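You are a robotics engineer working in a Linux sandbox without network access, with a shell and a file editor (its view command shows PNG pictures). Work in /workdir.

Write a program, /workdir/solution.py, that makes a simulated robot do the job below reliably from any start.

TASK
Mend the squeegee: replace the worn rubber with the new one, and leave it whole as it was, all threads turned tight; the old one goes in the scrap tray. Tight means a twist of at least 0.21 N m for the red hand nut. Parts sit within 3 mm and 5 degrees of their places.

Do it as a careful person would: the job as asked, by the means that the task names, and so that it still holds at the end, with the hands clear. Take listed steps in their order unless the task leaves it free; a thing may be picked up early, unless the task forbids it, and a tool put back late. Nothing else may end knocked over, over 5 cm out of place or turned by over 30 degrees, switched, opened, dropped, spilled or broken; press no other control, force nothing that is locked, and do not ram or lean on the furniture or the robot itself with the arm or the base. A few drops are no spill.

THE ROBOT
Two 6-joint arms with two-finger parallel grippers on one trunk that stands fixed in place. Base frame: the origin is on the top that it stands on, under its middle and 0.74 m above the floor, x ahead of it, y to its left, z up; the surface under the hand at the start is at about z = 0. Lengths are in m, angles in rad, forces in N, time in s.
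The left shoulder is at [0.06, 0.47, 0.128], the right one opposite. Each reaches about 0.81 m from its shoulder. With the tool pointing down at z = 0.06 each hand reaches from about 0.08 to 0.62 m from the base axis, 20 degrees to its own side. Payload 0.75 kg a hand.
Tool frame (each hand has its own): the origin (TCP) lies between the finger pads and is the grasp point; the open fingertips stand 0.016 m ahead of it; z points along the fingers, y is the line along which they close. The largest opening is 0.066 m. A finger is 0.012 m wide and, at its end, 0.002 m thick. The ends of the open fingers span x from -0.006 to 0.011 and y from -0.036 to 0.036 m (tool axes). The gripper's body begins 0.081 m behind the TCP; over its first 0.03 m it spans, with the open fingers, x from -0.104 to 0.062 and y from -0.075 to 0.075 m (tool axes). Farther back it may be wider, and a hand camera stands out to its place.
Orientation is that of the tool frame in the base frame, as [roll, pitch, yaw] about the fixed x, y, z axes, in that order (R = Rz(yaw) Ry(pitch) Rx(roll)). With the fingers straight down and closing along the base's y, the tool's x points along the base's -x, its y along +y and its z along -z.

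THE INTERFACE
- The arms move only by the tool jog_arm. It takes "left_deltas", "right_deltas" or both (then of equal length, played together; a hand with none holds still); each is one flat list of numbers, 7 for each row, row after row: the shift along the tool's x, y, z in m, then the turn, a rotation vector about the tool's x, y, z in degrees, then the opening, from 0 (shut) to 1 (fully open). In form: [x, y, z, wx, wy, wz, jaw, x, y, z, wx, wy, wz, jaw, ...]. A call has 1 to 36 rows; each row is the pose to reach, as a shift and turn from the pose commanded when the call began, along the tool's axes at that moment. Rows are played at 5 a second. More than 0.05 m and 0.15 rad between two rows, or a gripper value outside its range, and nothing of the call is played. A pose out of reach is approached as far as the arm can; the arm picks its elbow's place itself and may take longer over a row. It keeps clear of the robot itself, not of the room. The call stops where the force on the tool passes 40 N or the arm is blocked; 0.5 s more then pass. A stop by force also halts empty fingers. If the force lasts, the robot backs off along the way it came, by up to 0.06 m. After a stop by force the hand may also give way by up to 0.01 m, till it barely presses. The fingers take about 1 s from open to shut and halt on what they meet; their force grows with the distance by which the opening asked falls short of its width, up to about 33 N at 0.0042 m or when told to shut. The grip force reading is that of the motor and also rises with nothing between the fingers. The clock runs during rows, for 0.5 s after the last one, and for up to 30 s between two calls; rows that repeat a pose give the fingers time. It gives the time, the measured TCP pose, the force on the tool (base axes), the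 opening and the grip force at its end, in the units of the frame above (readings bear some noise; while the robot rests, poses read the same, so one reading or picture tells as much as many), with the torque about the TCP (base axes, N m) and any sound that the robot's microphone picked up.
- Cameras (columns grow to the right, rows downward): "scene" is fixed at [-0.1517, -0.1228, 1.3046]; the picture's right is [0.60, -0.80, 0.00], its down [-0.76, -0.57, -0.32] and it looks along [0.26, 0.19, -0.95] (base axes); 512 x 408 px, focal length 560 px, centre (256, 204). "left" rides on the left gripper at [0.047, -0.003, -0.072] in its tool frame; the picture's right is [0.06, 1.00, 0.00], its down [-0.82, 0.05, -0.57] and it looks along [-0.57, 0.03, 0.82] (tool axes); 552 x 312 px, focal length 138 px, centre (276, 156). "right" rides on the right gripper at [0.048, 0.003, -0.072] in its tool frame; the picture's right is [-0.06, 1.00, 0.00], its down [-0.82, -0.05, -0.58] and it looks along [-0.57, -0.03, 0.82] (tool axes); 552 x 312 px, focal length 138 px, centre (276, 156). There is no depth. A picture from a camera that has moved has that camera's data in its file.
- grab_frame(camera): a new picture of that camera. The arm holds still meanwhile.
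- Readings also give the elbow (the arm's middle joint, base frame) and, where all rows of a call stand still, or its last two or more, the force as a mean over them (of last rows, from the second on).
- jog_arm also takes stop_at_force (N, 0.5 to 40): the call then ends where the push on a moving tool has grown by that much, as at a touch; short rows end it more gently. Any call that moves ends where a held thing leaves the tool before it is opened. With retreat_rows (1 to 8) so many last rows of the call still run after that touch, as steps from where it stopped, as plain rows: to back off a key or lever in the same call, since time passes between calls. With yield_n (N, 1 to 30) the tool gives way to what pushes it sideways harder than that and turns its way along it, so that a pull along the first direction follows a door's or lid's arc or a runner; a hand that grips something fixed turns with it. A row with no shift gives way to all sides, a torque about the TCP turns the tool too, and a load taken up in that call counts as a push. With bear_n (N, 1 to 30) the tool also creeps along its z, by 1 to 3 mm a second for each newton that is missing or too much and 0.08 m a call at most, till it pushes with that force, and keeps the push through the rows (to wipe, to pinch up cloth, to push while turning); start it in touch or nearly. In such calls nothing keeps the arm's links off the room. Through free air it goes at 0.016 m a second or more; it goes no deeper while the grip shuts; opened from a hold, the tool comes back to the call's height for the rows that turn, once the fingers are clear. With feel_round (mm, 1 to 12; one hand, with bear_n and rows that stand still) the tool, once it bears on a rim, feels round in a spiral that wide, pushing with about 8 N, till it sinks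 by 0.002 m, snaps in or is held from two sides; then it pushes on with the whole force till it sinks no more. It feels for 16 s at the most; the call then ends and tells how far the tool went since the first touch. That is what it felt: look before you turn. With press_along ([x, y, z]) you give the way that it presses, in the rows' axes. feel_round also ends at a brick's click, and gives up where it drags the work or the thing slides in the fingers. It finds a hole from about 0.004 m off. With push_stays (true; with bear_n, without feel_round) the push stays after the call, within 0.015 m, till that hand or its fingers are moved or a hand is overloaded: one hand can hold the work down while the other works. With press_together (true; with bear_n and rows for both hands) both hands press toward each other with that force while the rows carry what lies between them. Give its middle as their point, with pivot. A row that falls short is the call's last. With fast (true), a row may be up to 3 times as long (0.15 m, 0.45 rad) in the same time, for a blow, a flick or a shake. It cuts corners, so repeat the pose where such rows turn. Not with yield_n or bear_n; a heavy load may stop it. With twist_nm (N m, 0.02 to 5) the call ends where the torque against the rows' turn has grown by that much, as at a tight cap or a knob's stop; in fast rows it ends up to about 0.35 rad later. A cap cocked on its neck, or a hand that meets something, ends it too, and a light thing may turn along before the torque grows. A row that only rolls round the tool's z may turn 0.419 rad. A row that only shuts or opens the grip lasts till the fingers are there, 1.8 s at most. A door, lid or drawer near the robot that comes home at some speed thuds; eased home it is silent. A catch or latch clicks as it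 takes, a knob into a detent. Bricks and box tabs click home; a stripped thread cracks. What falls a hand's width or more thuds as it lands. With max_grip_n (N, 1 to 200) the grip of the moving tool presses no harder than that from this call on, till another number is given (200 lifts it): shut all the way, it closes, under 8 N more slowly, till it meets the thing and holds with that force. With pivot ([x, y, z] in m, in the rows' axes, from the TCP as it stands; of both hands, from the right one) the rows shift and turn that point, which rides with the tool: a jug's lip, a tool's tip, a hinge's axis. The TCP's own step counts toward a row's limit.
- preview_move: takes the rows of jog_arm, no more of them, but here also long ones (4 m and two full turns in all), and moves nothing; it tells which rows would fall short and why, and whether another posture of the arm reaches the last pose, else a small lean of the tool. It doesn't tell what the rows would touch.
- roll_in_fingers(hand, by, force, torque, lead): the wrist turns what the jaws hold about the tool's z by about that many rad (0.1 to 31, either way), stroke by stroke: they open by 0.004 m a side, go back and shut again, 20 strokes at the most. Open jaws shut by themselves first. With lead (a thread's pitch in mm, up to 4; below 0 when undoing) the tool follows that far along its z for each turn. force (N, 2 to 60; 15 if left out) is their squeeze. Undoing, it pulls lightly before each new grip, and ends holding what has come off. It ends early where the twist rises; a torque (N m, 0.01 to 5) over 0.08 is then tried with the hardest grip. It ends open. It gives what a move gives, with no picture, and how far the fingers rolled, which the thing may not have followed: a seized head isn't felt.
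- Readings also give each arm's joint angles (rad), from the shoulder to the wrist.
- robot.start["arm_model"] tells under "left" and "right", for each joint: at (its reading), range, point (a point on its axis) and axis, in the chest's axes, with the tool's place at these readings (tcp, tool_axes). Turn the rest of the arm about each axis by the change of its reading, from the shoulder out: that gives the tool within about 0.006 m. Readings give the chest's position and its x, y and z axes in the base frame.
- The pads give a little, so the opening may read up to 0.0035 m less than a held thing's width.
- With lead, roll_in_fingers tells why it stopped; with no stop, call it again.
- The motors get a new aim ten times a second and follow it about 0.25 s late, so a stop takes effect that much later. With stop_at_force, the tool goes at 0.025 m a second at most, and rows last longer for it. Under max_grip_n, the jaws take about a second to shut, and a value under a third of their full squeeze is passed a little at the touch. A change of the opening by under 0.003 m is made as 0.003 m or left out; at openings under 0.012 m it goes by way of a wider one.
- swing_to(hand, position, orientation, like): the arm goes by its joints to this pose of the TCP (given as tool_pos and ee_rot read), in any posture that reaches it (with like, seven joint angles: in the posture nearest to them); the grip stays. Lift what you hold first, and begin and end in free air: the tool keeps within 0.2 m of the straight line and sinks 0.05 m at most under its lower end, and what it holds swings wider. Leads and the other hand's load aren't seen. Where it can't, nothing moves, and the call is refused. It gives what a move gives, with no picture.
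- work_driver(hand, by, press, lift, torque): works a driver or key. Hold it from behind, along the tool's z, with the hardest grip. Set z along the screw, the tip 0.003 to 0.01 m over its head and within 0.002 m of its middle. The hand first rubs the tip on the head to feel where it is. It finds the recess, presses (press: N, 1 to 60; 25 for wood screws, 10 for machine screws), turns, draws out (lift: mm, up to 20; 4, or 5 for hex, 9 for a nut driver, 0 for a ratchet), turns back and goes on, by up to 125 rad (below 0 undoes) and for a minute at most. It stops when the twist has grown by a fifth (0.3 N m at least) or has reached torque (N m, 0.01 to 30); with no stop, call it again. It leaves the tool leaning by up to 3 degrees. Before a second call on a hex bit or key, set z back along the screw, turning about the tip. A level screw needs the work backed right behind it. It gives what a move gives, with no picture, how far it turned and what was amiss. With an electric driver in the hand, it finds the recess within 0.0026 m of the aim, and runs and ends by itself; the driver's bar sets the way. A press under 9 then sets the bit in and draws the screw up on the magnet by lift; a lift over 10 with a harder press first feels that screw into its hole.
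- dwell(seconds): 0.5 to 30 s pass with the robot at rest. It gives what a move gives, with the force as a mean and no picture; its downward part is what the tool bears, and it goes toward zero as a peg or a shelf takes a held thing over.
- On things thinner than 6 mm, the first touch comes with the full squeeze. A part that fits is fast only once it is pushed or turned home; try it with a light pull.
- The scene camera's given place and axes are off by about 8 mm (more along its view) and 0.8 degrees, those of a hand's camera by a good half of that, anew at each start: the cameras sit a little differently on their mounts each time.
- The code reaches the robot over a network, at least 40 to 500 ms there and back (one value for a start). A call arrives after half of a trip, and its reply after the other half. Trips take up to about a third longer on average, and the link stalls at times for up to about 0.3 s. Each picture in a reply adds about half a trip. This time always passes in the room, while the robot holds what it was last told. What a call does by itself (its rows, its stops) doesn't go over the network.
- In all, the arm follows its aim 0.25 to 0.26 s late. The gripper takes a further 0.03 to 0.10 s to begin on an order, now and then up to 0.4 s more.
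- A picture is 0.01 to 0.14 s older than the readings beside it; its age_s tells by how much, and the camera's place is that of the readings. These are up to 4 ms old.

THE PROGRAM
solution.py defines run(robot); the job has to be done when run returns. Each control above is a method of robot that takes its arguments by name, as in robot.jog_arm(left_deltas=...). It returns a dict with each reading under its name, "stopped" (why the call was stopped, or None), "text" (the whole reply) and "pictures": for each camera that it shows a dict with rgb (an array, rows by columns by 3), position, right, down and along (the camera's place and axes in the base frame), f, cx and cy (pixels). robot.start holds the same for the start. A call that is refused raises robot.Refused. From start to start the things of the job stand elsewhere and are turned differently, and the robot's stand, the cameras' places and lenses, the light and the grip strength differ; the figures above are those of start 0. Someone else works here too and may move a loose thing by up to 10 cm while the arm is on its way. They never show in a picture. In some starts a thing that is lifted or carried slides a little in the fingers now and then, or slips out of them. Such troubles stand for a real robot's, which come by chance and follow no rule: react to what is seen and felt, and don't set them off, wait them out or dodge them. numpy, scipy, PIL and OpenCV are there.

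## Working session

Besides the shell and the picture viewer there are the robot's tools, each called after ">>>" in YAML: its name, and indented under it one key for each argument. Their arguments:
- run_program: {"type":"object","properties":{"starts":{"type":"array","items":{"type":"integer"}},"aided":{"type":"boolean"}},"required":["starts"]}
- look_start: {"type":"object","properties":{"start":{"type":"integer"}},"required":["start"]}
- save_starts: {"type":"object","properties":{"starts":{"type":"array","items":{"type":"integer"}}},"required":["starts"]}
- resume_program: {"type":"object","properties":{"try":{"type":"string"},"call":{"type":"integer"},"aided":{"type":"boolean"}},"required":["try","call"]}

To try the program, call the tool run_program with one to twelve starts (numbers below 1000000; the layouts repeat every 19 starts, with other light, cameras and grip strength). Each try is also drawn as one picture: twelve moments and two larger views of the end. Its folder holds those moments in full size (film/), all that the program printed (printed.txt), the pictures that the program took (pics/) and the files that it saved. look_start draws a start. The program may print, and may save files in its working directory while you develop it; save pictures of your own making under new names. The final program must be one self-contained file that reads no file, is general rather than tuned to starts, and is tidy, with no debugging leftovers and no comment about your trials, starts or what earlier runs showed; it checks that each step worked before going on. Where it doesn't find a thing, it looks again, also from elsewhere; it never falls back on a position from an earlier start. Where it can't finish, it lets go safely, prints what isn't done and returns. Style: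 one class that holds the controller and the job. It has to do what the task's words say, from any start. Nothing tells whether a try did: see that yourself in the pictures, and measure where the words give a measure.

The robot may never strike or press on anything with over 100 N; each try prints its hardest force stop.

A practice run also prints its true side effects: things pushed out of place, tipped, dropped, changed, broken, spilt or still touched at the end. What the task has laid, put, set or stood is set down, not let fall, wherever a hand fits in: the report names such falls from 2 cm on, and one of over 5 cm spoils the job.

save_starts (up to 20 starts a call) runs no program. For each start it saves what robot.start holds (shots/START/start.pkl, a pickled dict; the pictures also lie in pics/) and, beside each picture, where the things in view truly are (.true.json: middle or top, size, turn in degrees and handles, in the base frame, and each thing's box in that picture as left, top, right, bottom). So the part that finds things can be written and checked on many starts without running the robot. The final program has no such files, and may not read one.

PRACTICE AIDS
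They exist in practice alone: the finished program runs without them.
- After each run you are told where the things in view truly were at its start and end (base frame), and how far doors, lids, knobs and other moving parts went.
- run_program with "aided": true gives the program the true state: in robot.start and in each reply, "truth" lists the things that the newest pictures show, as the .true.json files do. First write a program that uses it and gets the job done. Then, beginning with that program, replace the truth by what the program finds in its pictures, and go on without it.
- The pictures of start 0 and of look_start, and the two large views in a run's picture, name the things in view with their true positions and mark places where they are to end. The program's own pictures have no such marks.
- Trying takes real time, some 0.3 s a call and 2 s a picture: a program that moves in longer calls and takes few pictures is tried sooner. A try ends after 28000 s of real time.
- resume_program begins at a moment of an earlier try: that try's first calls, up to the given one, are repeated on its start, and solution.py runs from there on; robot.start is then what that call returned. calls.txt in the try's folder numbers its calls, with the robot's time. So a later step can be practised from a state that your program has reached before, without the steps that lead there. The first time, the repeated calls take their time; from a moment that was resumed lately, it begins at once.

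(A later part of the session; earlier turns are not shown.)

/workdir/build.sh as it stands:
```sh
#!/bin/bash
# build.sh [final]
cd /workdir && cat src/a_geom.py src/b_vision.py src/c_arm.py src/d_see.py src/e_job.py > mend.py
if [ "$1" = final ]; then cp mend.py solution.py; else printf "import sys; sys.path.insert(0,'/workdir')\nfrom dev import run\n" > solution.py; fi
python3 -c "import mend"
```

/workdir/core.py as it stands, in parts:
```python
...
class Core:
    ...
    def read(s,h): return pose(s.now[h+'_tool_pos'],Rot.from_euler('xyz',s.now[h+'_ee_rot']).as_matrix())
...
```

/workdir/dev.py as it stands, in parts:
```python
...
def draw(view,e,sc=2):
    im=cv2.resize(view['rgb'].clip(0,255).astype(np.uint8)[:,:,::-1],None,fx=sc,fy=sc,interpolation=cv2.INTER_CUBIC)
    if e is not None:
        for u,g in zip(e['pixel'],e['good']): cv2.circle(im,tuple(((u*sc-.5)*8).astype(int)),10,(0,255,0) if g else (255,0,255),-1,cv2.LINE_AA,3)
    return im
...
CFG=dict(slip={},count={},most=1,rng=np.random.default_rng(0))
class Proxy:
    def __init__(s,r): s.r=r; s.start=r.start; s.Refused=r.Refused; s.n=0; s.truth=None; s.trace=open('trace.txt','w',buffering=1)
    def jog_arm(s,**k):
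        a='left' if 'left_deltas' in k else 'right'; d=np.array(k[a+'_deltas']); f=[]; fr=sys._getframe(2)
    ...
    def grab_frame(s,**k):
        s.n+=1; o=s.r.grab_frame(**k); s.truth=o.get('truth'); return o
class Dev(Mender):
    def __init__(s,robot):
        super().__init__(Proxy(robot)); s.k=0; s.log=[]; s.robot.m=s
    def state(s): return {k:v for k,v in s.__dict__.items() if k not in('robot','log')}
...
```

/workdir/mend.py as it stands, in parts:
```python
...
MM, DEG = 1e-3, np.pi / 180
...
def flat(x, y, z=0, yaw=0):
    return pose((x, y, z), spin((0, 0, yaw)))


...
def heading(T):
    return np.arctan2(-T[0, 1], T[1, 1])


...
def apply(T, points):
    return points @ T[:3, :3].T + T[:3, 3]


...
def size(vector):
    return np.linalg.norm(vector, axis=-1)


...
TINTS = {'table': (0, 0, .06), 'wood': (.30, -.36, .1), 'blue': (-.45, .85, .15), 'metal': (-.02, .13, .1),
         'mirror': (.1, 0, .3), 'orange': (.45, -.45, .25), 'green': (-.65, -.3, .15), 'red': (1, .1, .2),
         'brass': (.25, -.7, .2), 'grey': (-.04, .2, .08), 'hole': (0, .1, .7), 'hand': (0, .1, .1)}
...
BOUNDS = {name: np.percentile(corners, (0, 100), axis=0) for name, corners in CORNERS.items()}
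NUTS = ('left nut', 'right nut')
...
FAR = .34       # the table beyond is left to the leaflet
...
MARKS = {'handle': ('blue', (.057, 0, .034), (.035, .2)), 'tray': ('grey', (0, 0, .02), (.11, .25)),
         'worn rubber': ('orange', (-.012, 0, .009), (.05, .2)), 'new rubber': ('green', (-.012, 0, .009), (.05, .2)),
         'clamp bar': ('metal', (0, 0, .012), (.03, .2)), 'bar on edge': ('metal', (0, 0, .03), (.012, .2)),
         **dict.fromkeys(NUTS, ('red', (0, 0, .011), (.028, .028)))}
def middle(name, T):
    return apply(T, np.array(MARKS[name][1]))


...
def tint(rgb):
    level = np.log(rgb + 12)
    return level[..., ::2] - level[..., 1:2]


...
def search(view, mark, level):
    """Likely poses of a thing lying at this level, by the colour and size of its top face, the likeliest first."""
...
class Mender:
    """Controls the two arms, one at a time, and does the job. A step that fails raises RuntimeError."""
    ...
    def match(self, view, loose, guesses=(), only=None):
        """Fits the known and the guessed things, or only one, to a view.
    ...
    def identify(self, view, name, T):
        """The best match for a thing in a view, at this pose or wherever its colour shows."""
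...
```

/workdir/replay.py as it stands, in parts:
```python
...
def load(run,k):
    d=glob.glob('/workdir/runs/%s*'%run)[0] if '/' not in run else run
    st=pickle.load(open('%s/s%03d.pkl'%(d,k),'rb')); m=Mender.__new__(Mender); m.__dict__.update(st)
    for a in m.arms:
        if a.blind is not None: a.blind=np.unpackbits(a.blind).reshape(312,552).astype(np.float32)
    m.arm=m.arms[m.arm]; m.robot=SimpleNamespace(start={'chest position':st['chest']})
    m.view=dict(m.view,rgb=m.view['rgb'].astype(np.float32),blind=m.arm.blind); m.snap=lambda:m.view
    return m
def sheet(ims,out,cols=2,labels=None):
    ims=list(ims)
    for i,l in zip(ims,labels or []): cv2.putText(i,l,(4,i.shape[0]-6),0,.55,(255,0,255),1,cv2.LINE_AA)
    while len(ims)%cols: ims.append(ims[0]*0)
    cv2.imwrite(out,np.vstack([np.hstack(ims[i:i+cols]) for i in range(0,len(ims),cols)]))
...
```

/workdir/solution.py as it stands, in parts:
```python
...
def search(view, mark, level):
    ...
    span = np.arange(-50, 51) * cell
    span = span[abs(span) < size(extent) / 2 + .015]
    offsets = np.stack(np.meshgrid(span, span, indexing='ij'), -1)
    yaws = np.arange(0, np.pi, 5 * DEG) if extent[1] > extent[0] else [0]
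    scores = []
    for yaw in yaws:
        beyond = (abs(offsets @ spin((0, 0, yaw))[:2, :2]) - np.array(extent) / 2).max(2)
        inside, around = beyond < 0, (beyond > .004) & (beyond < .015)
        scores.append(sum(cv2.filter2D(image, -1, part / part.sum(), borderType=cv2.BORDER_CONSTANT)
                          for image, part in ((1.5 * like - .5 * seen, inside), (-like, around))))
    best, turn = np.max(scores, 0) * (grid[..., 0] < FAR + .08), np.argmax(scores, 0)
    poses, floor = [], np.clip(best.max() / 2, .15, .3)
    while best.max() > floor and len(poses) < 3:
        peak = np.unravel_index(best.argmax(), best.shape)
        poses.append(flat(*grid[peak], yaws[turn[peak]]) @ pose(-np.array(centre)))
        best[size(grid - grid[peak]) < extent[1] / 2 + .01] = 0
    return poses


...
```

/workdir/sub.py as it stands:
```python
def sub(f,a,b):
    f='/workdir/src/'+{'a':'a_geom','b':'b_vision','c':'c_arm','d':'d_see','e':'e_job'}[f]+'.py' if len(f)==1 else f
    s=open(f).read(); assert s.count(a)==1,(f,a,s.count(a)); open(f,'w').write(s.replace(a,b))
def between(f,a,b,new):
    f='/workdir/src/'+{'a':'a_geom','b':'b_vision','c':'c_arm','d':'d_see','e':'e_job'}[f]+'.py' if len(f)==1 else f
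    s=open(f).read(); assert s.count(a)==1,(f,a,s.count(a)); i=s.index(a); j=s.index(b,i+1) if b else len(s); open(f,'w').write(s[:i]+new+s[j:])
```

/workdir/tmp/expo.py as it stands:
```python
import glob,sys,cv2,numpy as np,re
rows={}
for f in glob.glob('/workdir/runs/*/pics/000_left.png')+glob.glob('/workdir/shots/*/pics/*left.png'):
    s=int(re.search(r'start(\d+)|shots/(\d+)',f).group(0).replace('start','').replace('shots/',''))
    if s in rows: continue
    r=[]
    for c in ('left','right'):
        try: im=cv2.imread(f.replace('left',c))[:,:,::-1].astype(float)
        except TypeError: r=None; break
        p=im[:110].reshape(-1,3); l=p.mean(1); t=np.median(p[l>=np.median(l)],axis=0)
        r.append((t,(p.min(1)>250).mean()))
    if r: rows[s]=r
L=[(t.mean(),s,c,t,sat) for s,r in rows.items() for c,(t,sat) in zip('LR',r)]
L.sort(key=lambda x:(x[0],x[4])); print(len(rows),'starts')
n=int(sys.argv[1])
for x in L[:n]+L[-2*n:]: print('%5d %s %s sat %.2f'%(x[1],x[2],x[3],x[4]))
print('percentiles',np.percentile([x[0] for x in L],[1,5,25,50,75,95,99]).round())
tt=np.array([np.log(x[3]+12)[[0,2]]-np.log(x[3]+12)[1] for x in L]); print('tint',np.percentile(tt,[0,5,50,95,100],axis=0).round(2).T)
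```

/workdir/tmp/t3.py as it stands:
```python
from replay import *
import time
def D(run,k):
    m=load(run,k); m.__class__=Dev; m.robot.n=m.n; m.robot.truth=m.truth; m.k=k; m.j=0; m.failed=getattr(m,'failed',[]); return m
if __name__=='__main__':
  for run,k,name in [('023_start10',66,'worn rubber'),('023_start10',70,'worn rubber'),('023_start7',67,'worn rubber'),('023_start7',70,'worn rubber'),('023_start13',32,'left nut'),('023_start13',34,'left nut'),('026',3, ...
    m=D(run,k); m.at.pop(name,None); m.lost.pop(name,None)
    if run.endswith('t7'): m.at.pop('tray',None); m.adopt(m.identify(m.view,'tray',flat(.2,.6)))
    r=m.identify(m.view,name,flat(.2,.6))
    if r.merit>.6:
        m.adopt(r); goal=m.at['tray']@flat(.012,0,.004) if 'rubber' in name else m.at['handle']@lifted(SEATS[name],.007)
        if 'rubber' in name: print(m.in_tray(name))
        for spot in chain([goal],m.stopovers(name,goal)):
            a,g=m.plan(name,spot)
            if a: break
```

```bash
cd /workdir && python3 tmp/expo.py 4; cat stress.sh; cat lg.sh; python3 - <<'E'
import cv2,numpy as np
for f in ('005','075','081'):
    im=cv2.imread(f'/workdir/runs/057_start2013/pics/{f}_left.png')[:,:,::-1].astype(float)
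    print(f,np.percentile(im[:120].reshape(-1,3),[5,25,50,75],axis=0).round().tolist())
im=cv2.imread('/workdir/runs/057_start2013/pics/005_left.png')[:,:,::-1].astype(float)
print('tray floor',im[50:70,280:310].mean((0,1)),'fingers',im[230:250,60:100].mean((0,1)))
E
```

```text
201 starts
 3005 R [155. 148. 131.] sat 0.00
  369 R [168. 157. 131.] sat 0.00
 3038 L [177. 162. 127.] sat 0.00
  318 R [177. 161. 129.] sat 0.00
    1 R [255. 255. 222.] sat 0.00
 3036 R [255. 255. 228.] sat 0.06
  202 L [254. 254. 233.] sat 0.04
  316 R [255. 255. 232.] sat 0.02
 3013 R [255. 255. 238.] sat 0.12
 1008 L [255. 254. 242.] sat 0.16
 1006 L [255. 255. 253.] sat 0.32
 2013 L [255. 255. 255.] sat 0.39
percentiles [156. 170. 188. 201. 215. 236. 247.]
tint [[-0.04  0.    0.05  0.1   0.18]
 [-0.26 -0.21 -0.15 -0.09  0.  ]]
#!/bin/bash
# stress.sh nut bar rubber seed [more python]
cd /workdir && ./build.sh && cat > solution.py <<END
import sys; sys.path.insert(0,'/workdir')
from dev import run, CFG
CFG['slip']={'left nut':$1,'right nut':$1,'clamp bar':$2,'worn rubber':$3,'new rubber':$3}; CFG['seed']=$4
CFG.update($5)
END
#!/bin/bash
grep -h "STEP\|FAIL\|TROUBLE\|AT \|plan\|identify\|INJECT \|STOP\|Traceback\|Error\|SLID" /workdir/runs/$1*/dev.txt | grep -v "STOP INJ\|INJECTED slip$\|'play', 'send'" | cut -c1-${2:-165}
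005 [[105.0, 119.0, 87.0], [208.0, 191.0, 177.0], [254.0, 254.0, 247.0], [255.0, 255.0, 255.0]]
075 [[175.0, 175.0, 155.0], [254.0, 254.0, 188.0], [255.0, 255.0, 233.0], [255.0, 255.0, 255.0]]
081 [[65.0, 64.0, 57.0], [146.0, 149.0, 139.0], [254.0, 254.0, 246.0], [255.0, 255.0, 255.0]]
tray floor [170.92       177.225      169.50666667] fingers [61.81375 60.67    50.8775 ]
```

```bash
cd /workdir && grep -h "identify" runs/046_*/dev.txt runs/050_*/dev.txt | awk '{print $5,$6}' | sort | uniq -c; cat > tmp/t5.py <<'E'
"""Offline: how well things are found from scratch and at their known place, with the picture's gain changed."""
import sys,re,glob,io,contextlib; sys.path.insert(0,'/workdir'); sys.path.insert(0,'/workdir/tmp')
from t3 import *
from multiprocessing import Pool
cv2.setNumThreads(1)
def cases():
    out=[]
    for d in sorted(glob.glob('/workdir/runs/046_*')+glob.glob('/workdir/runs/050_*')):
        seen={}
        for l in open(d+'/dev.txt'):
            g=re.search(r'v(\d+) . identify (.*) merit (\S+) .*\[(.*)\] yaw \S+ tilt (\d+) \| true \[(.*)\] yaw \S+ tilt (\d+)',l)
            if g and float(g[3])>.55 and g[5]==g[7]=='0':
                a,b=(np.array(g[k].split(),float) for k in (4,6)); name=g[2]
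                if size(a-b)<12 and (b[2]<10 or name=='tray') and seen.get(name,0)<(2 if name=='tray' else 1):
                    seen[name]=seen.get(name,0)+1; out.append((d,int(g[1]),name,a))
    return out
def work(c):
    (d,k,name,a),blue=c; m=D(d,k); m.quiet=True
    if blue:
        p=m.view['rgb'][:110].reshape(-1,3); l=p.mean(1); b=np.median(p[l>=np.median(l)],axis=0)[2]
        m.view['rgb']=np.clip(m.view['rgb']*blue/b,0,255).round().astype(np.float32)
    T=m.lost.get(name); m.at.pop(name,None); res=[]
    for start in (flat(.2,.9),T):
        if start is None: res.append(np.nan); continue
        r=Mender.identify(m,m.view,name,start); ok=size(apply(r.T,BOUNDS[name].mean(0))*1000-a)<8
        res.append(r.merit if ok else 0)
    return res
if __name__=='__main__':
    C=[c for c in cases() if len(sys.argv)<3 or c[2].startswith(tuple(sys.argv[2].split(',')))]
    with Pool() as P:
        for blue in map(int,sys.argv[1].split(',')):
            R=np.array(P.map(work,[(c,blue) for c in C],1))
            for name in sorted({c[2] for c in C}):
                r=R[[c[2]==name for c in C]]
                print('blue',blue,'%-12s n %d scratch %d known %d  median merit %.2f'%(name,len(r),(r[:,0]>.55).sum(),(r[:,1]>.55).sum(),np.nanmedian(r[:,1])),[(c[0][-3:],c[1]) for c,x in zip(C,R) if c[2]==name and x[0]<=.55][:4],flush=True)
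E
nproc; export OMP_NUM_THREADS=1 OPENBLAS_NUM_THREADS=1; time timeout 560 python3 tmp/t5.py 0,265 tray,clamp
```

```text
    136 clamp bar
    317 left nut
    199 new rubber
     56 right nut
    168 tray merit
    129 worn rubber
2
blue 0 clamp bar    n 20 scratch 20 known 20  median merit 0.95 []
blue 0 tray         n 45 scratch 45 known 34  median merit 0.96 []
blue 265 clamp bar    n 20 scratch 1 known 15  median merit 0.73 [('500', 62), ('501', 155), ('502', 137), ('503', 62)]
blue 265 tray         n 45 scratch 15 known 29  median merit 0.92 [('500', 14), ('500', 15), ('501', 11), ('501', 12)]
real	3m0.239s
user	5m41.981s
sys	0m7.974s
```

```bash
cd /workdir && python3 - <<'E'
from sub import sub
sub('b', """    *wanted, spread = TINTS[stuff]
    hue = tint(rgb) - tint(table)
""", """    table = np.where(table > 250, np.maximum(table, table[2] * BURNT), table) * (1.1 if table[2] > 250 else 1)
    *wanted, spread = TINTS[stuff]
    hue = tint(rgb) - tint(np.minimum(table, 255 * max(1, min(table[2], 255) / 1) if False else 255 * np.maximum(1, min(table[2], 255) / (rgb[..., 2:] + 1))))
""".replace("255 * max(1, min(table[2], 255) / 1) if False else ",""))
sub('a', """STUFFS = list(TINTS)
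""", """STUFFS = list(TINTS)
BURNT = np.array([1.22, 1.16, 1])       # the table's colour by its blue, for pictures in which the rest is burnt out
""")
E
./build.sh; cat > tmp/t6.py <<'E'
from t5 import *
C=[c for c in cases() if c[2]=='clamp bar'][:12]; ims=[]
for d,k,name,a in C:
    m=D(d,k); p=m.view['rgb'][:110].reshape(-1,3); l=p.mean(1); b=np.median(p[l>=np.median(l)],axis=0)[2]
    m.view['rgb']=np.clip(m.view['rgb']*265/b,0,255); ims.append(draw(m.view,None,.9)[:170])
sheet(ims,'/workdir/tmp/v.png',3,['%s:%d'%(c[0][-3:],c[1]) for c in C])
E
cd tmp && python3 t6.py; cd ..; export OMP_NUM_THREADS=1 OPENBLAS_NUM_THREADS=1; time timeout 560 python3 tmp/t5.py 240,265,300 tray,clamp
```

```text
blue 240 clamp bar    n 20 scratch 15 known 19  median merit 0.89 [('502', 137), ('503', 62), ('506', 160), ('523', 139)]
blue 240 tray         n 45 scratch 37 known 34  median merit 0.96 [('506', 12), ('509', 14), ('524', 12), ('525', 12)]
blue 265 clamp bar    n 20 scratch 4 known 15  median merit 0.73 [('500', 62), ('501', 155), ('502', 137), ('503', 62)]
blue 265 tray         n 45 scratch 33 known 33  median merit 0.94 [('500', 14), ('501', 11), ('505', 18), ('506', 12)]
blue 300 clamp bar    n 20 scratch 1 known 11  median merit 0.58 [('500', 62), ('501', 155), ('502', 137), ('503', 62)]
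blue 300 tray         n 45 scratch 28 known 29  median merit 0.69 [('500', 14), ('501', 11), ('503', 78), ('505', 18)]
real	6m0.368s
user	11m26.406s
sys	0m13.922s
```

View /workdir/tmp/v.png

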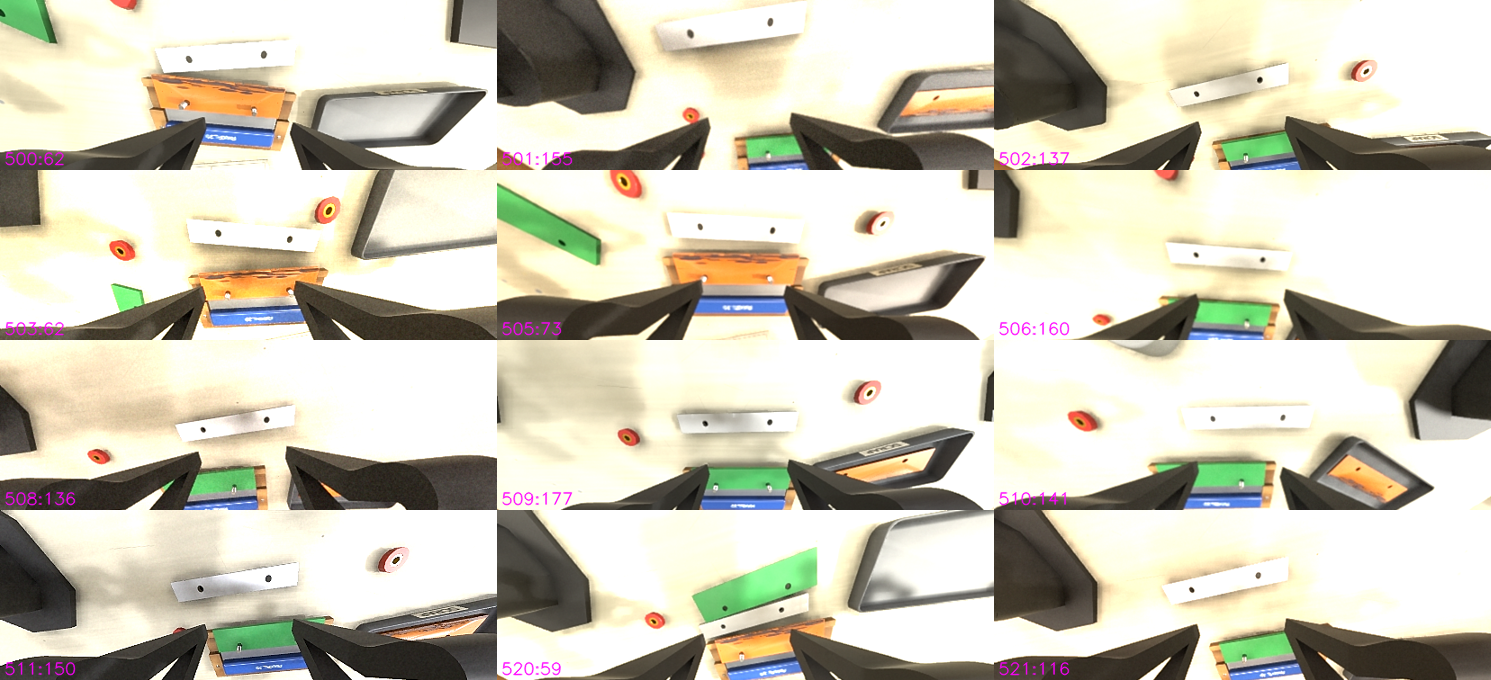

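```bash
cd /workdir && sed -n '/^def search/,$p' src/b_vision.py | head -24 && cat > tmp/t7.py <<'E'
"""Offline: does the colour search alone propose the right pose?"""
from t5 import *
import os
def build():
    S=[]
    for d,k,name,a in cases():
        m=D(d,k); T=m.lost.get(name); m.at.pop(name,None); m.quiet=True
        r=Mender.identify(m,m.view,name,flat(.2,.9))
        if r.merit>.55: S.append((d[-3:]+':%d'%k,name,dict(m.view,rgb=m.view['rgb'].astype(np.uint8),blind=m.view['blind']>.5),r.T))
    pickle.dump(S,open('/workdir/tmp/searchset.pkl','wb'))
def one(c):
    (tag,name,view,T),blue=c; rgb=view['rgb'].astype(np.float32)
    if blue:
        p=rgb[:110].reshape(-1,3); l=p.mean(1); b=np.median(p[l>=np.median(l)],axis=0)[2]; rgb=np.clip(rgb*blue/b,0,255).round().astype(np.float32)
    P=search(dict(view,rgb=rgb,blind=view['blind'].astype(np.float32)),MARKS[name],0)
    ok=[size((middle(name,U)-middle(name,T))[:2])<.016 and (name in NUTS or abs((heading(U)-heading(T)+np.pi/2)%np.pi-np.pi/2)<9*DEG) for U in P]
    return any(ok),len(P)
if __name__=='__main__':
    if not os.path.exists('/workdir/tmp/searchset.pkl'): build()
    S=[s for s in pickle.load(open('/workdir/tmp/searchset.pkl','rb')) if len(sys.argv)<3 or s[1].startswith(tuple(sys.argv[2].split(',')))]
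    with Pool() as P:
        for blue in map(int,sys.argv[1].split(',')):
            R=np.array(P.map(one,[(s,blue) for s in S]))
            print('blue %3d'%blue,' | '.join('%s %d/%d (%.1f) %s'%(n[:5],R[k,0].sum(),sum(k),R[k,1].mean(),','.join([s[0] for s,r in zip(S,R) if s[1]==n and not r[0]][:2])) for n in sorted({s[1] for s in S}) for k in [[s[1]==n for s in S]]),flush=True)
E
cd tmp; export OMP_NUM_THREADS=1 OPENBLAS_NUM_THREADS=1; time timeout 570 python3 t7.py 0,240,265
```

```text
def search(view, mark, level):
    """Likely poses of a thing lying at this level, by the colour and size of its top face, the likeliest first."""
    stuff, centre, extent = mark
    cell = .003
    grid = np.stack(np.meshgrid(np.arange(-.06, .56, cell), np.arange(-.66, .66, cell), level + centre[2],
                                indexing='ij'), -1)[:, :, 0]
    pixels = project(view, grid)
    offset = grid - view['T'][:3, 3]
    seen = in_frame(view, pixels) & (sample(view['blind'], pixels) < .5) & (size(offset) < -2.6 * offset[..., 2])
    if seen.sum() < 500:
        return []
    rgb = sample(view['rgb'], pixels)
    light = rgb.mean(2)
    table = np.median(rgb[seen & (light >= np.median(light[seen]))], axis=0)
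    table = np.where(table > 250, np.maximum(table, table[2] * BURNT), table) * (1.1 if table[2] > 250 else 1)
    *wanted, spread = TINTS[stuff]
    hue = tint(rgb) - tint(np.minimum(table, 255 * np.maximum(1, min(table[2], 255) / (rgb[..., 2:] + 1))))
    like = np.exp(-(size(hue - wanted) / (spread + .3 * size(wanted))) ** 2 / 2)
    if stuff == 'grey':
        like = np.clip((.72 - light / table.mean()) / .15, 0, 1) * np.sqrt(like)
    elif stuff == 'metal':
        like = np.clip((hue[..., 1] - .02) / .06, 0, 1) * (like > .3) * (light > .35 * table.mean())
    elif stuff == 'red':
        like = np.clip((hue[..., 0] + np.minimum(hue[..., 1], 0) - .12) / .08, 0, 2)
blue   0 clamp 20/20 (2.4)  | left  12/12 (1.7)  | new r 24/24 (1.0)  | right 11/11 (1.5)  | tray 45/45 (1.3)  | worn  1/2 (1.0) 501:112
blue 240 clamp 14/20 (2.4) 502:137,503:62 | left  12/12 (1.8)  | new r 24/24 (1.0)  | right 11/11 (1.4)  | tray 39/45 (1.0) 506:12,524:12 | worn  1/2 (1.0) 501:112
blue 265 clamp 4/20 (1.6) 500:62,501:155 | left  12/12 (1.8)  | new r 24/24 (1.0)  | right 11/11 (1.4)  | tray 36/45 (1.0) 500:14,506:12 | worn  1/2 (1.0) 501:112
real	5m18.698s
user	6m24.817s
sys	0m10.702s
```

```bash
cd /workdir && python3 - <<'E'
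from sub import sub
sub('b', """    hue = tint(rgb) - tint(np.minimum(table, 255 * np.maximum(1, min(table[2], 255) / (rgb[..., 2:] + 1))))
""", """    hue = tint(rgb) - tint(table)
""")
sub('b', """ * (1.1 if table[2] > 250 else 1)""", "")
sub('b', """        inside, around = beyond < 0, (beyond > .004) & (beyond < .015)
""", """        inside, around = (beyond < 0) & (beyond > -RIMS.get(stuff, 1)), (beyond > .004) & (beyond < .015)
""")
sub('a', """

def middle(name, T):""", """RIMS = {'grey': .012}       # the tray's floor may gleam, so only its rim counts


def middle(name, T):""")
E
sed -n '/^MARKS/,/^def middle/p' src/a_geom.py; ./build.sh; cd tmp; export OMP_NUM_THREADS=1 OPENBLAS_NUM_THREADS=1; time timeout 570 python3 t7.py 0,220,240,265,300 tray,clamp
```

```text
MARKS = {'handle': ('blue', (.057, 0, .034), (.035, .2)), 'tray': ('grey', (0, 0, .02), (.11, .25)),
         'worn rubber': ('orange', (-.012, 0, .009), (.05, .2)), 'new rubber': ('green', (-.012, 0, .009), (.05, .2)),
         'clamp bar': ('metal', (0, 0, .012), (.03, .2)), 'bar on edge': ('metal', (0, 0, .03), (.012, .2)),
         **dict.fromkeys(NUTS, ('red', (0, 0, .011), (.028, .028)))}
RIMS = {'grey': .012}       # the tray's floor may gleam, so only its rim counts


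def middle(name, T):
blue   0 clamp 20/20 (2.4)  | tray 45/45 (1.0) 
blue 220 clamp 19/20 (2.6) 520:59 | tray 43/45 (1.0) 524:12,528:12
blue 240 clamp 16/20 (3.0) 502:137,505:73 | tray 42/45 (1.0) 524:12,528:12
blue 265 clamp 14/20 (3.0) 500:62,502:137 | tray 41/45 (1.0) 506:12,524:12
blue 300 clamp 5/20 (3.0) 500:62,501:155 | tray 40/45 (1.0) 500:14,506:12
real	1m39.356s
user	2m54.242s
sys	0m5.500s
```

```bash
cd /workdir && python3 - <<'E'
from sub import sub
sub('d', """        point[0] = np.clip(point[0], .14, FAR + height / 3)
""", """        point[0] = np.clip(point[0], np.interp(abs(point[1]), (.13, .19), (.14, .02)), FAR + height / 3)
""")
E
./build.sh; python3 - <<'E'
import glob,re,numpy as np
for d in sorted(glob.glob('/workdir/runs/0[2-5]*_start*')):
    try: L=open(d+'/dev.txt').read().split('\n')
    except FileNotFoundError: continue
    last={}
    for l in L:
        g=re.match(r'  AT (.*?) \[(.*?)\] yaw (\S+)',l)
        if 'slipped' in l or 'INJECT' in l or 'SHOVE' in l or 'sink left' in l: last={k:(v[0],v[1],True) if k in l or 'sink left' in l and k==cur else v for k,v in last.items()}
        p=re.match(r'  plan (.*?) to',l)
        if p: cur=p[1]
        if g:
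            a=np.array(g[2].split(),float); n=g[1]; cur=n
            if n in last and not last[n][2] and last[n][0][2]<16 and a[2]<16 and np.linalg.norm(a-last[n][0])>20:
                print(d.split('/')[-1],n,last[n][0][:2].round(),last[n][1],'->',a[:2].round(),g[3],'by %.0f'%np.linalg.norm(a-last[n][0]))
            last[n]=(a,g[3],False)
E
```

```text
031_start8 new rubber [ 328. -480.] -141 -> [ 275. -535.] -144 by 77
032_start102 new rubber [ 172. -112.] 5 -> [127. -65.] 6 by 65
032_start105 right nut [ 281. -217.] -180 -> [ 341. -216.] 0 by 60
032_start107 new rubber [ 160. -276.] -90 -> [ 117. -242.] -88 by 54
032_start111 left nut [321. 240.] -135 -> [362. 318.] 177 by 88
032_start112 right nut [ 200. -239.] 180 -> [ 161. -273.] -0 by 53
033_start200 right nut [ 281. -218.] 180 -> [ 208. -184.] -0 by 81
033_start203 new rubber [276. -10.] 0 -> [277.  10.] -180 by 21
033_start204 worn rubber [268. -89.] -0 -> [ 271. -122.] 180 by 33
034_start208 clamp bar [163.  34.] -1 -> [84.  1.] -0 by 86
039_start225 tray [254. 388.] 153 -> [265. 429.] 146 by 42
040_start301 new rubber [ 219. -274.] -42 -> [ 255. -357.] -45 by 91
040_start302 clamp bar [120. -99.] -0 -> [ 112. -175.] 1 by 76
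040_start302 right nut [ 201. -239.] 180 -> [ 156. -281.] 0 by 61
042_start1002 clamp bar [161. -19.] 0 -> [91. 18.] 1 by 79
042_start317 new rubber [ 271. -264.] 43 -> [ 173. -268.] 42 by 98
042_start319 new rubber [ 386. -333.] 68 -> [ 440. -366.] 67 by 63
042_start321 clamp bar [ 120. -100.] -0 -> [  73. -165.] -0 by 80
044_start332 left nut [180.  -1.] -135 -> [ 99. -19.] 0 by 83
046_start501 tray [198. 175.] 174 -> [208. 212.] -2 by 38
046_start501 worn rubber [ 47. 201.] -180 -> [ 82. 132.] -177 by 77
046_start503 clamp bar [ 120. -160.] 0 -> [ 158. -197.] -0 by 53
046_start510 new rubber [ 226. -267.] -43 -> [ 134. -253.] -42 by 92
046_start511 new rubber [ 354. -325.] 81 -> [ 301. -354.] 80 by 61
050_start520 new rubber [ 170. -114.] 4 -> [ 207. -176.] 4 by 72
050_start527 right nut [ 301. -321.] -180 -> [ 364. -347.] -0 by 69
```

```bash
cd /workdir && python3 - <<'E'
from sub import sub
sub('b', """        scores.append(sum(cv2.filter2D(image, -1, part / part.sum(), borderType=cv2.BORDER_CONSTANT)
                          for image, part in ((1.5 * like - .5 * seen, inside), (-like, around))))
    best, turn = np.max(scores, 0) * (grid[..., 0] < FAR + .08), np.argmax(scores, 0)
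""", """        near = grid[..., 0] - extent[1] / 2 * np.sin(yaw) < FAR + .08
        scores.append(near * sum(cv2.filter2D(image, -1, part / part.sum(), borderType=cv2.BORDER_CONSTANT)
                                 for image, part in ((1.5 * like - .5 * seen, inside), (-like, around))))
    best, turn = np.max(scores, 0), np.argmax(scores, 0)
""")
s=open('dev.py').read()
s=s.replace("""s.trace=open('trace.txt','w',buffering=1)
""","""s.trace=open('trace.txt','w',buffering=1); s.gain={}
    def expose(s):
        for c in ('left','right') if CFG.get('blue') else ():
            p=s.start['pictures'][c]['rgb'][:110].reshape(-1,3).astype(float); l=p.mean(1); s.gain[c]=CFG['blue']/np.median(p[l>=np.median(l)],axis=0)[2]
        s.burn(s.start)
    def burn(s,o):
        for c,p in (o.get('pictures') or {}).items():
            if c in s.gain: p['rgb']=np.clip(p['rgb']*s.gain[c],0,255).round().astype(np.uint8)
""",1)
s=s.replace("o=s.r.grab_frame(**k); s.truth","o=s.r.grab_frame(**k); s.burn(o); s.truth")
s=s.replace("super().__init__(Proxy(robot)); s.k=0;","super().__init__(Proxy(robot)); s.robot.expose(); s.k=0;")
open('dev.py','w').write(s)
E
./build.sh; cd tmp; export OMP_NUM_THREADS=1 OPENBLAS_NUM_THREADS=1; timeout 570 python3 t7.py 0,125,250; cat ../solution.py
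```

```text
blue   0 clamp 20/20 (2.4)  | left  12/12 (1.7)  | new r 24/24 (1.0)  | right 11/11 (1.5)  | tray 45/45 (1.0)  | worn  1/2 (1.0) 501:112
blue 125 clamp 20/20 (2.4)  | left  12/12 (1.7)  | new r 24/24 (1.0)  | right 11/11 (1.4)  | tray 45/45 (1.0)  | worn  1/2 (1.0) 501:112
blue 250 clamp 14/20 (3.0) 500:62,502:137 | left  12/12 (1.8)  | new r 24/24 (1.0)  | right 11/11 (1.4)  | tray 42/45 (1.0) 524:12,528:12 | worn  2/2 (1.0) 
import sys; sys.path.insert(0,'/workdir')
from dev import run
```

>>> run_program:
  starts: [2013,2021,2020]
  aided: true

```text
start 2013: the program ran to its end; ended at 1578 s after 812 calls; force stops 0; side effects: none; picture: runs/060_start2013/film.png
truly, at the start (base frame, m): new rubber middle [0.18, -0.298, 0.005], turned -119.0 degrees; clamp bar middle [0.28, 0.0, 0.035], turned -90.0 degrees; red hand nut middle [0.28, 0.055, 0.049], turned -90.0 degrees; red hand nut middle [0.28, -0.055, 0.049], turned -90.0 degrees; worn rubber middle [0.268, 0.0, 0.025], turned -90.0 degrees; scrap tray top [0.262, 0.316, 0.004], turned -112.0 degrees; squeegee handle middle [0.31, 0.0, 0.032], turned -90.0 degrees; scrap tray middle [0.262, 0.316, 0.015], turned -112.0 degrees; leaflet middle [0.588, -0.031, 0.133], turned -105.0 degrees
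truly, at the end (base frame, m): new rubber middle [0.269, 0.001, 0.024], turned -90.0 degrees; clamp bar middle [0.281, 0.0, 0.035], turned -90.0 degrees; red hand nut middle [0.281, 0.056, 0.049], turned -109.0 degrees; red hand nut middle [0.28, -0.054, 0.049], turned 69.0 degrees; worn rubber middle [0.261, 0.315, 0.009], turned -113.0 degrees; scrap tray top [0.263, 0.315, 0.004], turned -113.0 degrees; scrap tray middle [0.263, 0.315, 0.015], turned -113.0 degrees; squeegee handle middle [0.311, 0.0, 0.032], turned -90.0 degrees
TROUBLE put on new rubber: the new rubber does not go into its place
The squeegee is mended.
injected {} twists ['0.41', '0.39'] slips 0

start 2021: the program ran to its end; ended at 1503 s after 715 calls; force stops 0; side effects: none; picture: runs/060_start2021/film.png
truly, at the start (base frame, m): new rubber middle [0.174, -0.112, 0.005], turned -84.0 degrees; clamp bar middle [0.28, -0.1, 0.035], turned -90.0 degrees; red hand nut middle [0.28, -0.045, 0.049], turned -90.0 degrees; red hand nut middle [0.28, -0.155, 0.049], turned -90.0 degrees; worn rubber middle [0.268, -0.1, 0.025], turned -90.0 degrees; scrap tray top [0.198, 0.174, 0.004], turned -95.0 degrees; leaflet middle [0.511, -0.057, 0.133], turned -100.0 degrees; squeegee handle middle [0.31, -0.1, 0.032], turned -90.0 degrees; scrap tray middle [0.198, 0.174, 0.015], turned -95.0 degrees
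truly, at the end (base frame, m): new rubber middle [0.268, -0.098, 0.024], turned -91.0 degrees; clamp bar middle [0.281, -0.098, 0.035], turned -91.0 degrees; red hand nut middle [0.281, -0.044, 0.049], turned -14.0 degrees; red hand nut middle [0.28, -0.154, 0.049], turned -146.0 degrees; worn rubber middle [0.201, 0.176, 0.009], turned 84.0 degrees; scrap tray top [0.198, 0.174, 0.004], turned -95.0 degrees; scrap tray middle [0.198, 0.174, 0.015], turned -95.0 degrees; squeegee handle middle [0.31, -0.099, 0.032], turned -91.0 degrees; leaflet middle [0.511, -0.057, 0.133], turned -100.0 degrees
TROUBLE scrap worn rubber: the fingers met something beside the worn rubber
TROUBLE scrap worn rubber: the fingers met something beside the worn rubber
The squeegee is mended.
injected {} twists ['0.39', '0.44'] slips 0

start 2020: the program ran to its end; ended at 1109 s after 649 calls; force stops 0; side effects: none; picture: runs/060_start2020/film.png
truly, at the start (base frame, m): new rubber middle [0.162, -0.225, 0.005], turned -111.0 degrees; clamp bar middle [0.28, 0.1, 0.035], turned -90.0 degrees; red hand nut middle [0.28, 0.155, 0.049], turned -90.0 degrees; red hand nut middle [0.28, 0.045, 0.049], turned -90.0 degrees; worn rubber middle [0.268, 0.1, 0.025], turned -90.0 degrees; scrap tray top [0.285, 0.401, 0.004], turned -81.0 degrees; leaflet middle [0.55, 0.021, 0.133], turned -79.0 degrees; squeegee handle middle [0.31, 0.1, 0.032], turned -90.0 degrees; scrap tray middle [0.285, 0.401, 0.015], turned -81.0 degrees
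truly, at the end (base frame, m): new rubber middle [0.268, 0.101, 0.024], turned -90.0 degrees; clamp bar middle [0.28, 0.1, 0.035], turned -90.0 degrees; red hand nut middle [0.28, 0.155, 0.049], turned -38.0 degrees; red hand nut middle [0.28, 0.045, 0.049], turned -19.0 degrees; worn rubber middle [0.286, 0.401, 0.009], turned -81.0 degrees; scrap tray top [0.285, 0.4, 0.004], turned -81.0 degrees; scrap tray middle [0.285, 0.4, 0.015], turned -81.0 degrees; squeegee handle middle [0.31, 0.1, 0.032], turned -90.0 degrees
The squeegee is mended.
injected {} twists ['0.37', '0.44'] slips 0
```

```bash
cd /workdir && ./lg.sh 060_start2013 175 | sed -n 1,75p; echo =========; ./lg.sh 060_start2021 175 | sed -n '/STEP scrap/,/STEP put_on left/p'
```

```text
#0 t=0 STEP survey
#31 t=66 STEP make_room
  #33 v009 r identify new rubber merit 0.11 (0.19/0.15) fits 7 5s [270.7  -0.   47.4] yaw -1 tilt 1 | true [ 180. -298.    5.] yaw -29 tilt 0
  #36 v010 l identify new rubber merit 0.88 (0.91/0.86) fits 8 4s [ 178.3 -297.6    4.5] yaw 150 tilt 0 | true [ 180. -298.    5.] yaw -29 tilt 0
  #40 v011 r identify new rubber merit 0.89 (0.92/0.85) fits 3 1s [ 178.6 -298.6    4.5] yaw -30 tilt 0 | true [ 180. -298.    5.] yaw -29 tilt 0
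  AT new rubber [ 178.6 -298.6    4.5] yaw -30 tilt 0 | true [ 180. -298.    5.] yaw -29 tilt 0
  #42 v012 r identify tray merit 0.01 (0.01/0.00) fits 2 2s [ 270.1 -250.5   15. ] yaw 90 tilt 0 | true [262. 316.  15.] yaw -22 tilt 0
  #44 v013 r identify tray merit 0.54 (0.58/0.50) fits 4 2s [269.  320.2  15. ] yaw 159 tilt 0 | true [262. 316.  15.] yaw -22 tilt 0
  #47 v014 l identify tray merit 0.80 (0.88/0.73) fits 2 1s [264.1 317.2  15. ] yaw 157 tilt 0 | true [262. 316.  15.] yaw -22 tilt 0
  AT tray [264.1 317.2  15. ] yaw 157 tilt 0 | true [262. 316.  15.] yaw -22 tilt 0
#47 t=120 STEP take_off left nut
  AT left nut [ 60.5 158.1   8. ] yaw -135 tilt 0 | true [ 59. 157.  17.] yaw 14 tilt 1
#124 t=282 STEP take_off right nut
  AT right nut [ 321.1 -198.9    8. ] yaw 180 tilt 0 | true [ 320. -198.   13.] yaw -26 tilt 2
#211 t=460 STEP take_off clamp bar
  plan clamp bar to [160.   0.   0.] tilt 0 right tip [-0.  0.  2.] yaw 90 lean 0 0.1s
  AT clamp bar [160.4   0.2   6. ] yaw 0 tilt 0 | true [159.  -2.  13.] yaw 0 tilt 0
#256 t=533 STEP scrap worn rubber
  #262 v063 l identify tray merit 0.79 (0.86/0.71) fits 2 1s [263.3 315.9  15. ] yaw 158 tilt 0 | true [262. 316.  15.] yaw -22 tilt 0
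  AT tray [263.3 315.9  15. ] yaw 158 tilt 0 | true [262. 316.  15.] yaw -22 tilt 0
  plan worn rubber to [252.2 320.5   4. ] tilt 0 left tip [-12.   0.   2.] yaw -90 lean -0 0.2s
  #325 v075 l identify tray merit 0.72 (0.83/0.60) fits 4 2s [264.9 314.8  15. ] yaw 157 tilt 0 | true [263. 315.  15.] yaw -23 tilt 0
  AT tray [264.9 314.8  15. ] yaw 157 tilt 0 | true [263. 315.  15.] yaw -23 tilt 0
  #327 v076 l identify worn rubber merit 0.78 (0.88/0.81) fits 3 1s [263.5 316.3  12.3] yaw -23 tilt 1 | true [261. 315.   9.] yaw -23 tilt 0
  AT worn rubber [263.5 316.3  12.3] yaw -23 tilt 1 | true [261. 315.   9.] yaw -23 tilt 0
  AT worn rubber [263.5 316.3  12.3] yaw -23 tilt 1 | true [261. 315.   9.] yaw -23 tilt 0
#327 t=649 STEP put_on new rubber
  #332 v077 r identify new rubber merit 0.88 (0.93/0.83) fits 3 1s [ 178.3 -298.9    4.5] yaw -30 tilt 0 | true [ 180. -298.    5.] yaw -29 tilt 0
  AT new rubber [ 178.3 -298.9    4.5] yaw -30 tilt 0 | true [ 180. -298.    5.] yaw -29 tilt 0
  plan new rubber to [281.6  -0.9  20. ] tilt 0 right tip [-12.  -0.   2.] yaw 60 lean 0 0.1s
  #354 SLID new rubber [-1.7  0.1  0.2] [  0.1 -19.7   0. ]
  #360 SLID new rubber [-1.4 -0.1  3.3] [0.  0.1 0.1]
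  #427 SLID new rubber [-1.5  0.   4.2] [ 0.2  0.3 -0. ]
  #468 t=880 FAIL ['put_on', 'put_on', 'put'] 
TROUBLE put on new rubber: the new rubber does not go into its place
#489 t=914 STEP put_on new rubber
  #493 v096 r identify new rubber merit 0.93 (0.93/0.92) fits 3 1s [ 208.5 -287.8    5.2] yaw 25 tilt 0 | true [ 210. -288.    5.] yaw 25 tilt 0
  AT new rubber [ 208.5 -287.8    5.2] yaw 25 tilt 0 | true [ 210. -288.    5.] yaw 25 tilt 0
  #495 v097 r identify new rubber merit 0.97 (0.97/0.96) fits 3 1s [ 208.8 -288.     5.2] yaw 25 tilt 0 | true [ 210. -288.    5.] yaw 25 tilt 0
  AT new rubber [ 208.8 -288.     5.2] yaw 25 tilt 0 | true [ 210. -288.    5.] yaw 25 tilt 0
  plan new rubber to [283.1  -1.7  20. ] tilt 0 right tip [-12.  -0.   2.] yaw 115 lean 0 0.0s
  #515 SLID new rubber [-0.1 -0.   2.2] [ 0.1 -0.3  0.1]
  AT new rubber [271.   -1.1  23.4] yaw -0 tilt 0 | true [270.  -1.  25.] yaw 0 tilt 0
#537 t=992 STEP put_on clamp bar
  #541 v105 l identify clamp bar merit 0.71 (0.74/0.67) fits 19 5s [159.4   2.2   6. ] yaw -1 tilt 0 | true [159.   0.   6.] yaw 0 tilt 0
  AT clamp bar [159.4   2.2   6. ] yaw -1 tilt 0 | true [159.   0.   6.] yaw 0 tilt 0
  plan clamp bar to [283.2  -1.4  29. ] tilt 0 right tip [ 0. -0.  2.] yaw 89 lean 0 0.0s
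  AT clamp bar [283.5  -0.5  34.3] yaw -0 tilt 0 | true [282.   0.  35.] yaw 0 tilt 0
#584 t=1080 STEP put_on left nut
  #588 v113 l identify left nut merit 0.89 (0.90/0.89) fits 3 1s [ 61.  158.9   8. ] yaw -135 tilt 0 | true [ 59. 157.   8.] yaw 14 tilt 0
  AT left nut [ 61.  158.9   8. ] yaw -135 tilt 0 | true [ 59. 157.   8.] yaw 14 tilt 0
  plan left nut to [283.7  54.1  48.2] tilt 0 left tip [-0.  -3.9  5.7] yaw -45 lean -0 0.6s
  #684 STOP stopped in row 6 (left hand): the torque grew by the amount asked; the commanded pose is now the measured one
  AT left nut [281.4  56.8  48.5] yaw -135 tilt 0 | true [280.  56.  49.] yaw -19 tilt 0
#692 t=1315 STEP put_on right nut
  #697 v129 r identify right nut merit 0.85 (0.88/0.83) fits 3 1s [ 322.5 -197.3    8. ] yaw 180 tilt 0 | true [ 322. -196.    8.] yaw -26 tilt 0
  AT right nut [ 322.5 -197.3    8. ] yaw 180 tilt 0 | true [ 322. -196.    8.] yaw -26 tilt 0
  plan right nut to [281.  -53.4  48.2] tilt 0 right tip [-3.9 -0.   5.7] yaw 180 lean -0 0.2s
  #804 STOP stopped in row 8 (right hand): the torque grew by the amount asked; the commanded pose is now the measured one
  AT right nut [280.9 -54.5  47.9] yaw 44 tilt 0 | true [280. -54.  49.] yaw 159 tilt 0
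#811 t=1572 STEP withdraw
=========
#246 t=525 STEP scrap worn rubber
  #250 v061 l identify tray merit 0.96 (0.96/0.96) fits 2 1s [199.3 175.9  15. ] yaw 174 tilt 0 | true [198. 174.  15.] yaw -5 tilt 0
  AT tray [199.3 175.9  15. ] yaw 174 tilt 0 | true [198. 174.  15.] yaw -5 tilt 0
  plan worn rubber to [187.3 177.1   4. ] tilt 0 left tip [-12.    0.    3.3] yaw 89 lean 12 1.5s
  #261 t=559 FAIL ['scrap', 'fetch', 'pick'] 
TROUBLE scrap worn rubber: the fingers met something beside the worn rubber
#262 t=561 STEP scrap worn rubber
  #267 v064 l identify tray merit 0.97 (0.98/0.96) fits 2 1s [199.5 175.4  15. ] yaw 174 tilt 0 | true [198. 174.  15.] yaw -5 tilt 0
  AT tray [199.5 175.4  15. ] yaw 174 tilt 0 | true [198. 174.  15.] yaw -5 tilt 0
  plan worn rubber to [187.5 176.6   4. ] tilt 0 left tip [-12.   -0.    3.3] yaw -91 lean -12 1.7s
  #277 t=592 FAIL ['scrap', 'fetch', 'pick'] 
TROUBLE scrap worn rubber: the fingers met something beside the worn rubber
#278 t=594 STEP scrap worn rubber
  #282 v067 l identify tray merit 0.97 (0.97/0.97) fits 2 1s [199.2 175.4  15. ] yaw 174 tilt 0 | true [198. 174.  15.] yaw -5 tilt 0
  AT tray [199.2 175.4  15. ] yaw 174 tilt 0 | true [198. 174.  15.] yaw -5 tilt 0
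  plan worn rubber to [187.3 176.6   4. ] tilt 0 left tip [-12.  25.   2.] yaw 89 lean 0 2.7s
  #322 SLID worn rubber [-4.1 -2.1  8.5] [ 0.4 -3.9 -0.7]
  #340 v079 l identify tray merit 0.97 (0.98/0.97) fits 2 1s [198.1 174.9  15. ] yaw 174 tilt 0 | true [198. 174.  15.] yaw -5 tilt 0
  AT tray [198.1 174.9  15. ] yaw 174 tilt 0 | true [198. 174.  15.] yaw -5 tilt 0
  #342 v080 l identify worn rubber merit 0.70 (0.76/0.75) fits 15 4s [200.3 176.1  11.2] yaw 174 tilt 2 | true [201. 176.   9.] yaw 174 tilt 0
  AT worn rubber [200.3 176.1  11.2] yaw 174 tilt 2 | true [201. 176.   9.] yaw 174 tilt 0
  AT worn rubber [200.3 176.1  11.2] yaw 174 tilt 2 | true [201. 176.   9.] yaw 174 tilt 0
#342 t=713 STEP put_on new rubber
  #346 v081 r identify new rubber merit 0.97 (0.97/0.96) fits 3 1s [ 172.4 -113.     4.5] yaw 6 tilt 0 | true [ 174. -112.    5.] yaw 6 tilt 0
  AT new rubber [ 172.4 -113.     4.5] yaw 6 tilt 0 | true [ 174. -112.    5.] yaw 6 tilt 0
  plan new rubber to [279.9 -99.1  20. ] tilt 0 right tip [-12.  -0.   2.] yaw 96 lean -0 0.1s
  AT new rubber [ 267.5 -100.5   24.3] yaw -1 tilt 0 | true [268. -99.  25.] yaw 0 tilt 0
#382 t=791 STEP put_on clamp bar
  #386 v089 r identify clamp bar merit 0.94 (0.94/0.94) fits 2 1s [  59.6 -198.4    6. ] yaw 0 tilt 0 | true [  63. -200.    6.] yaw 1 tilt 0
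  AT clamp bar [  59.6 -198.4    6. ] yaw 0 tilt 0 | true [  63. -200.    6.] yaw 1 tilt 0
  plan clamp bar to [ 280.3 -100.7   29. ] tilt 0 right tip [0. 0. 2.] yaw 90 lean -0 0.1s
  AT clamp bar [280.7 -99.4  34.9] yaw -1 tilt 0 | true [281. -98.  35.] yaw 0 tilt 0
#426 t=867 STEP put_on left nut
```

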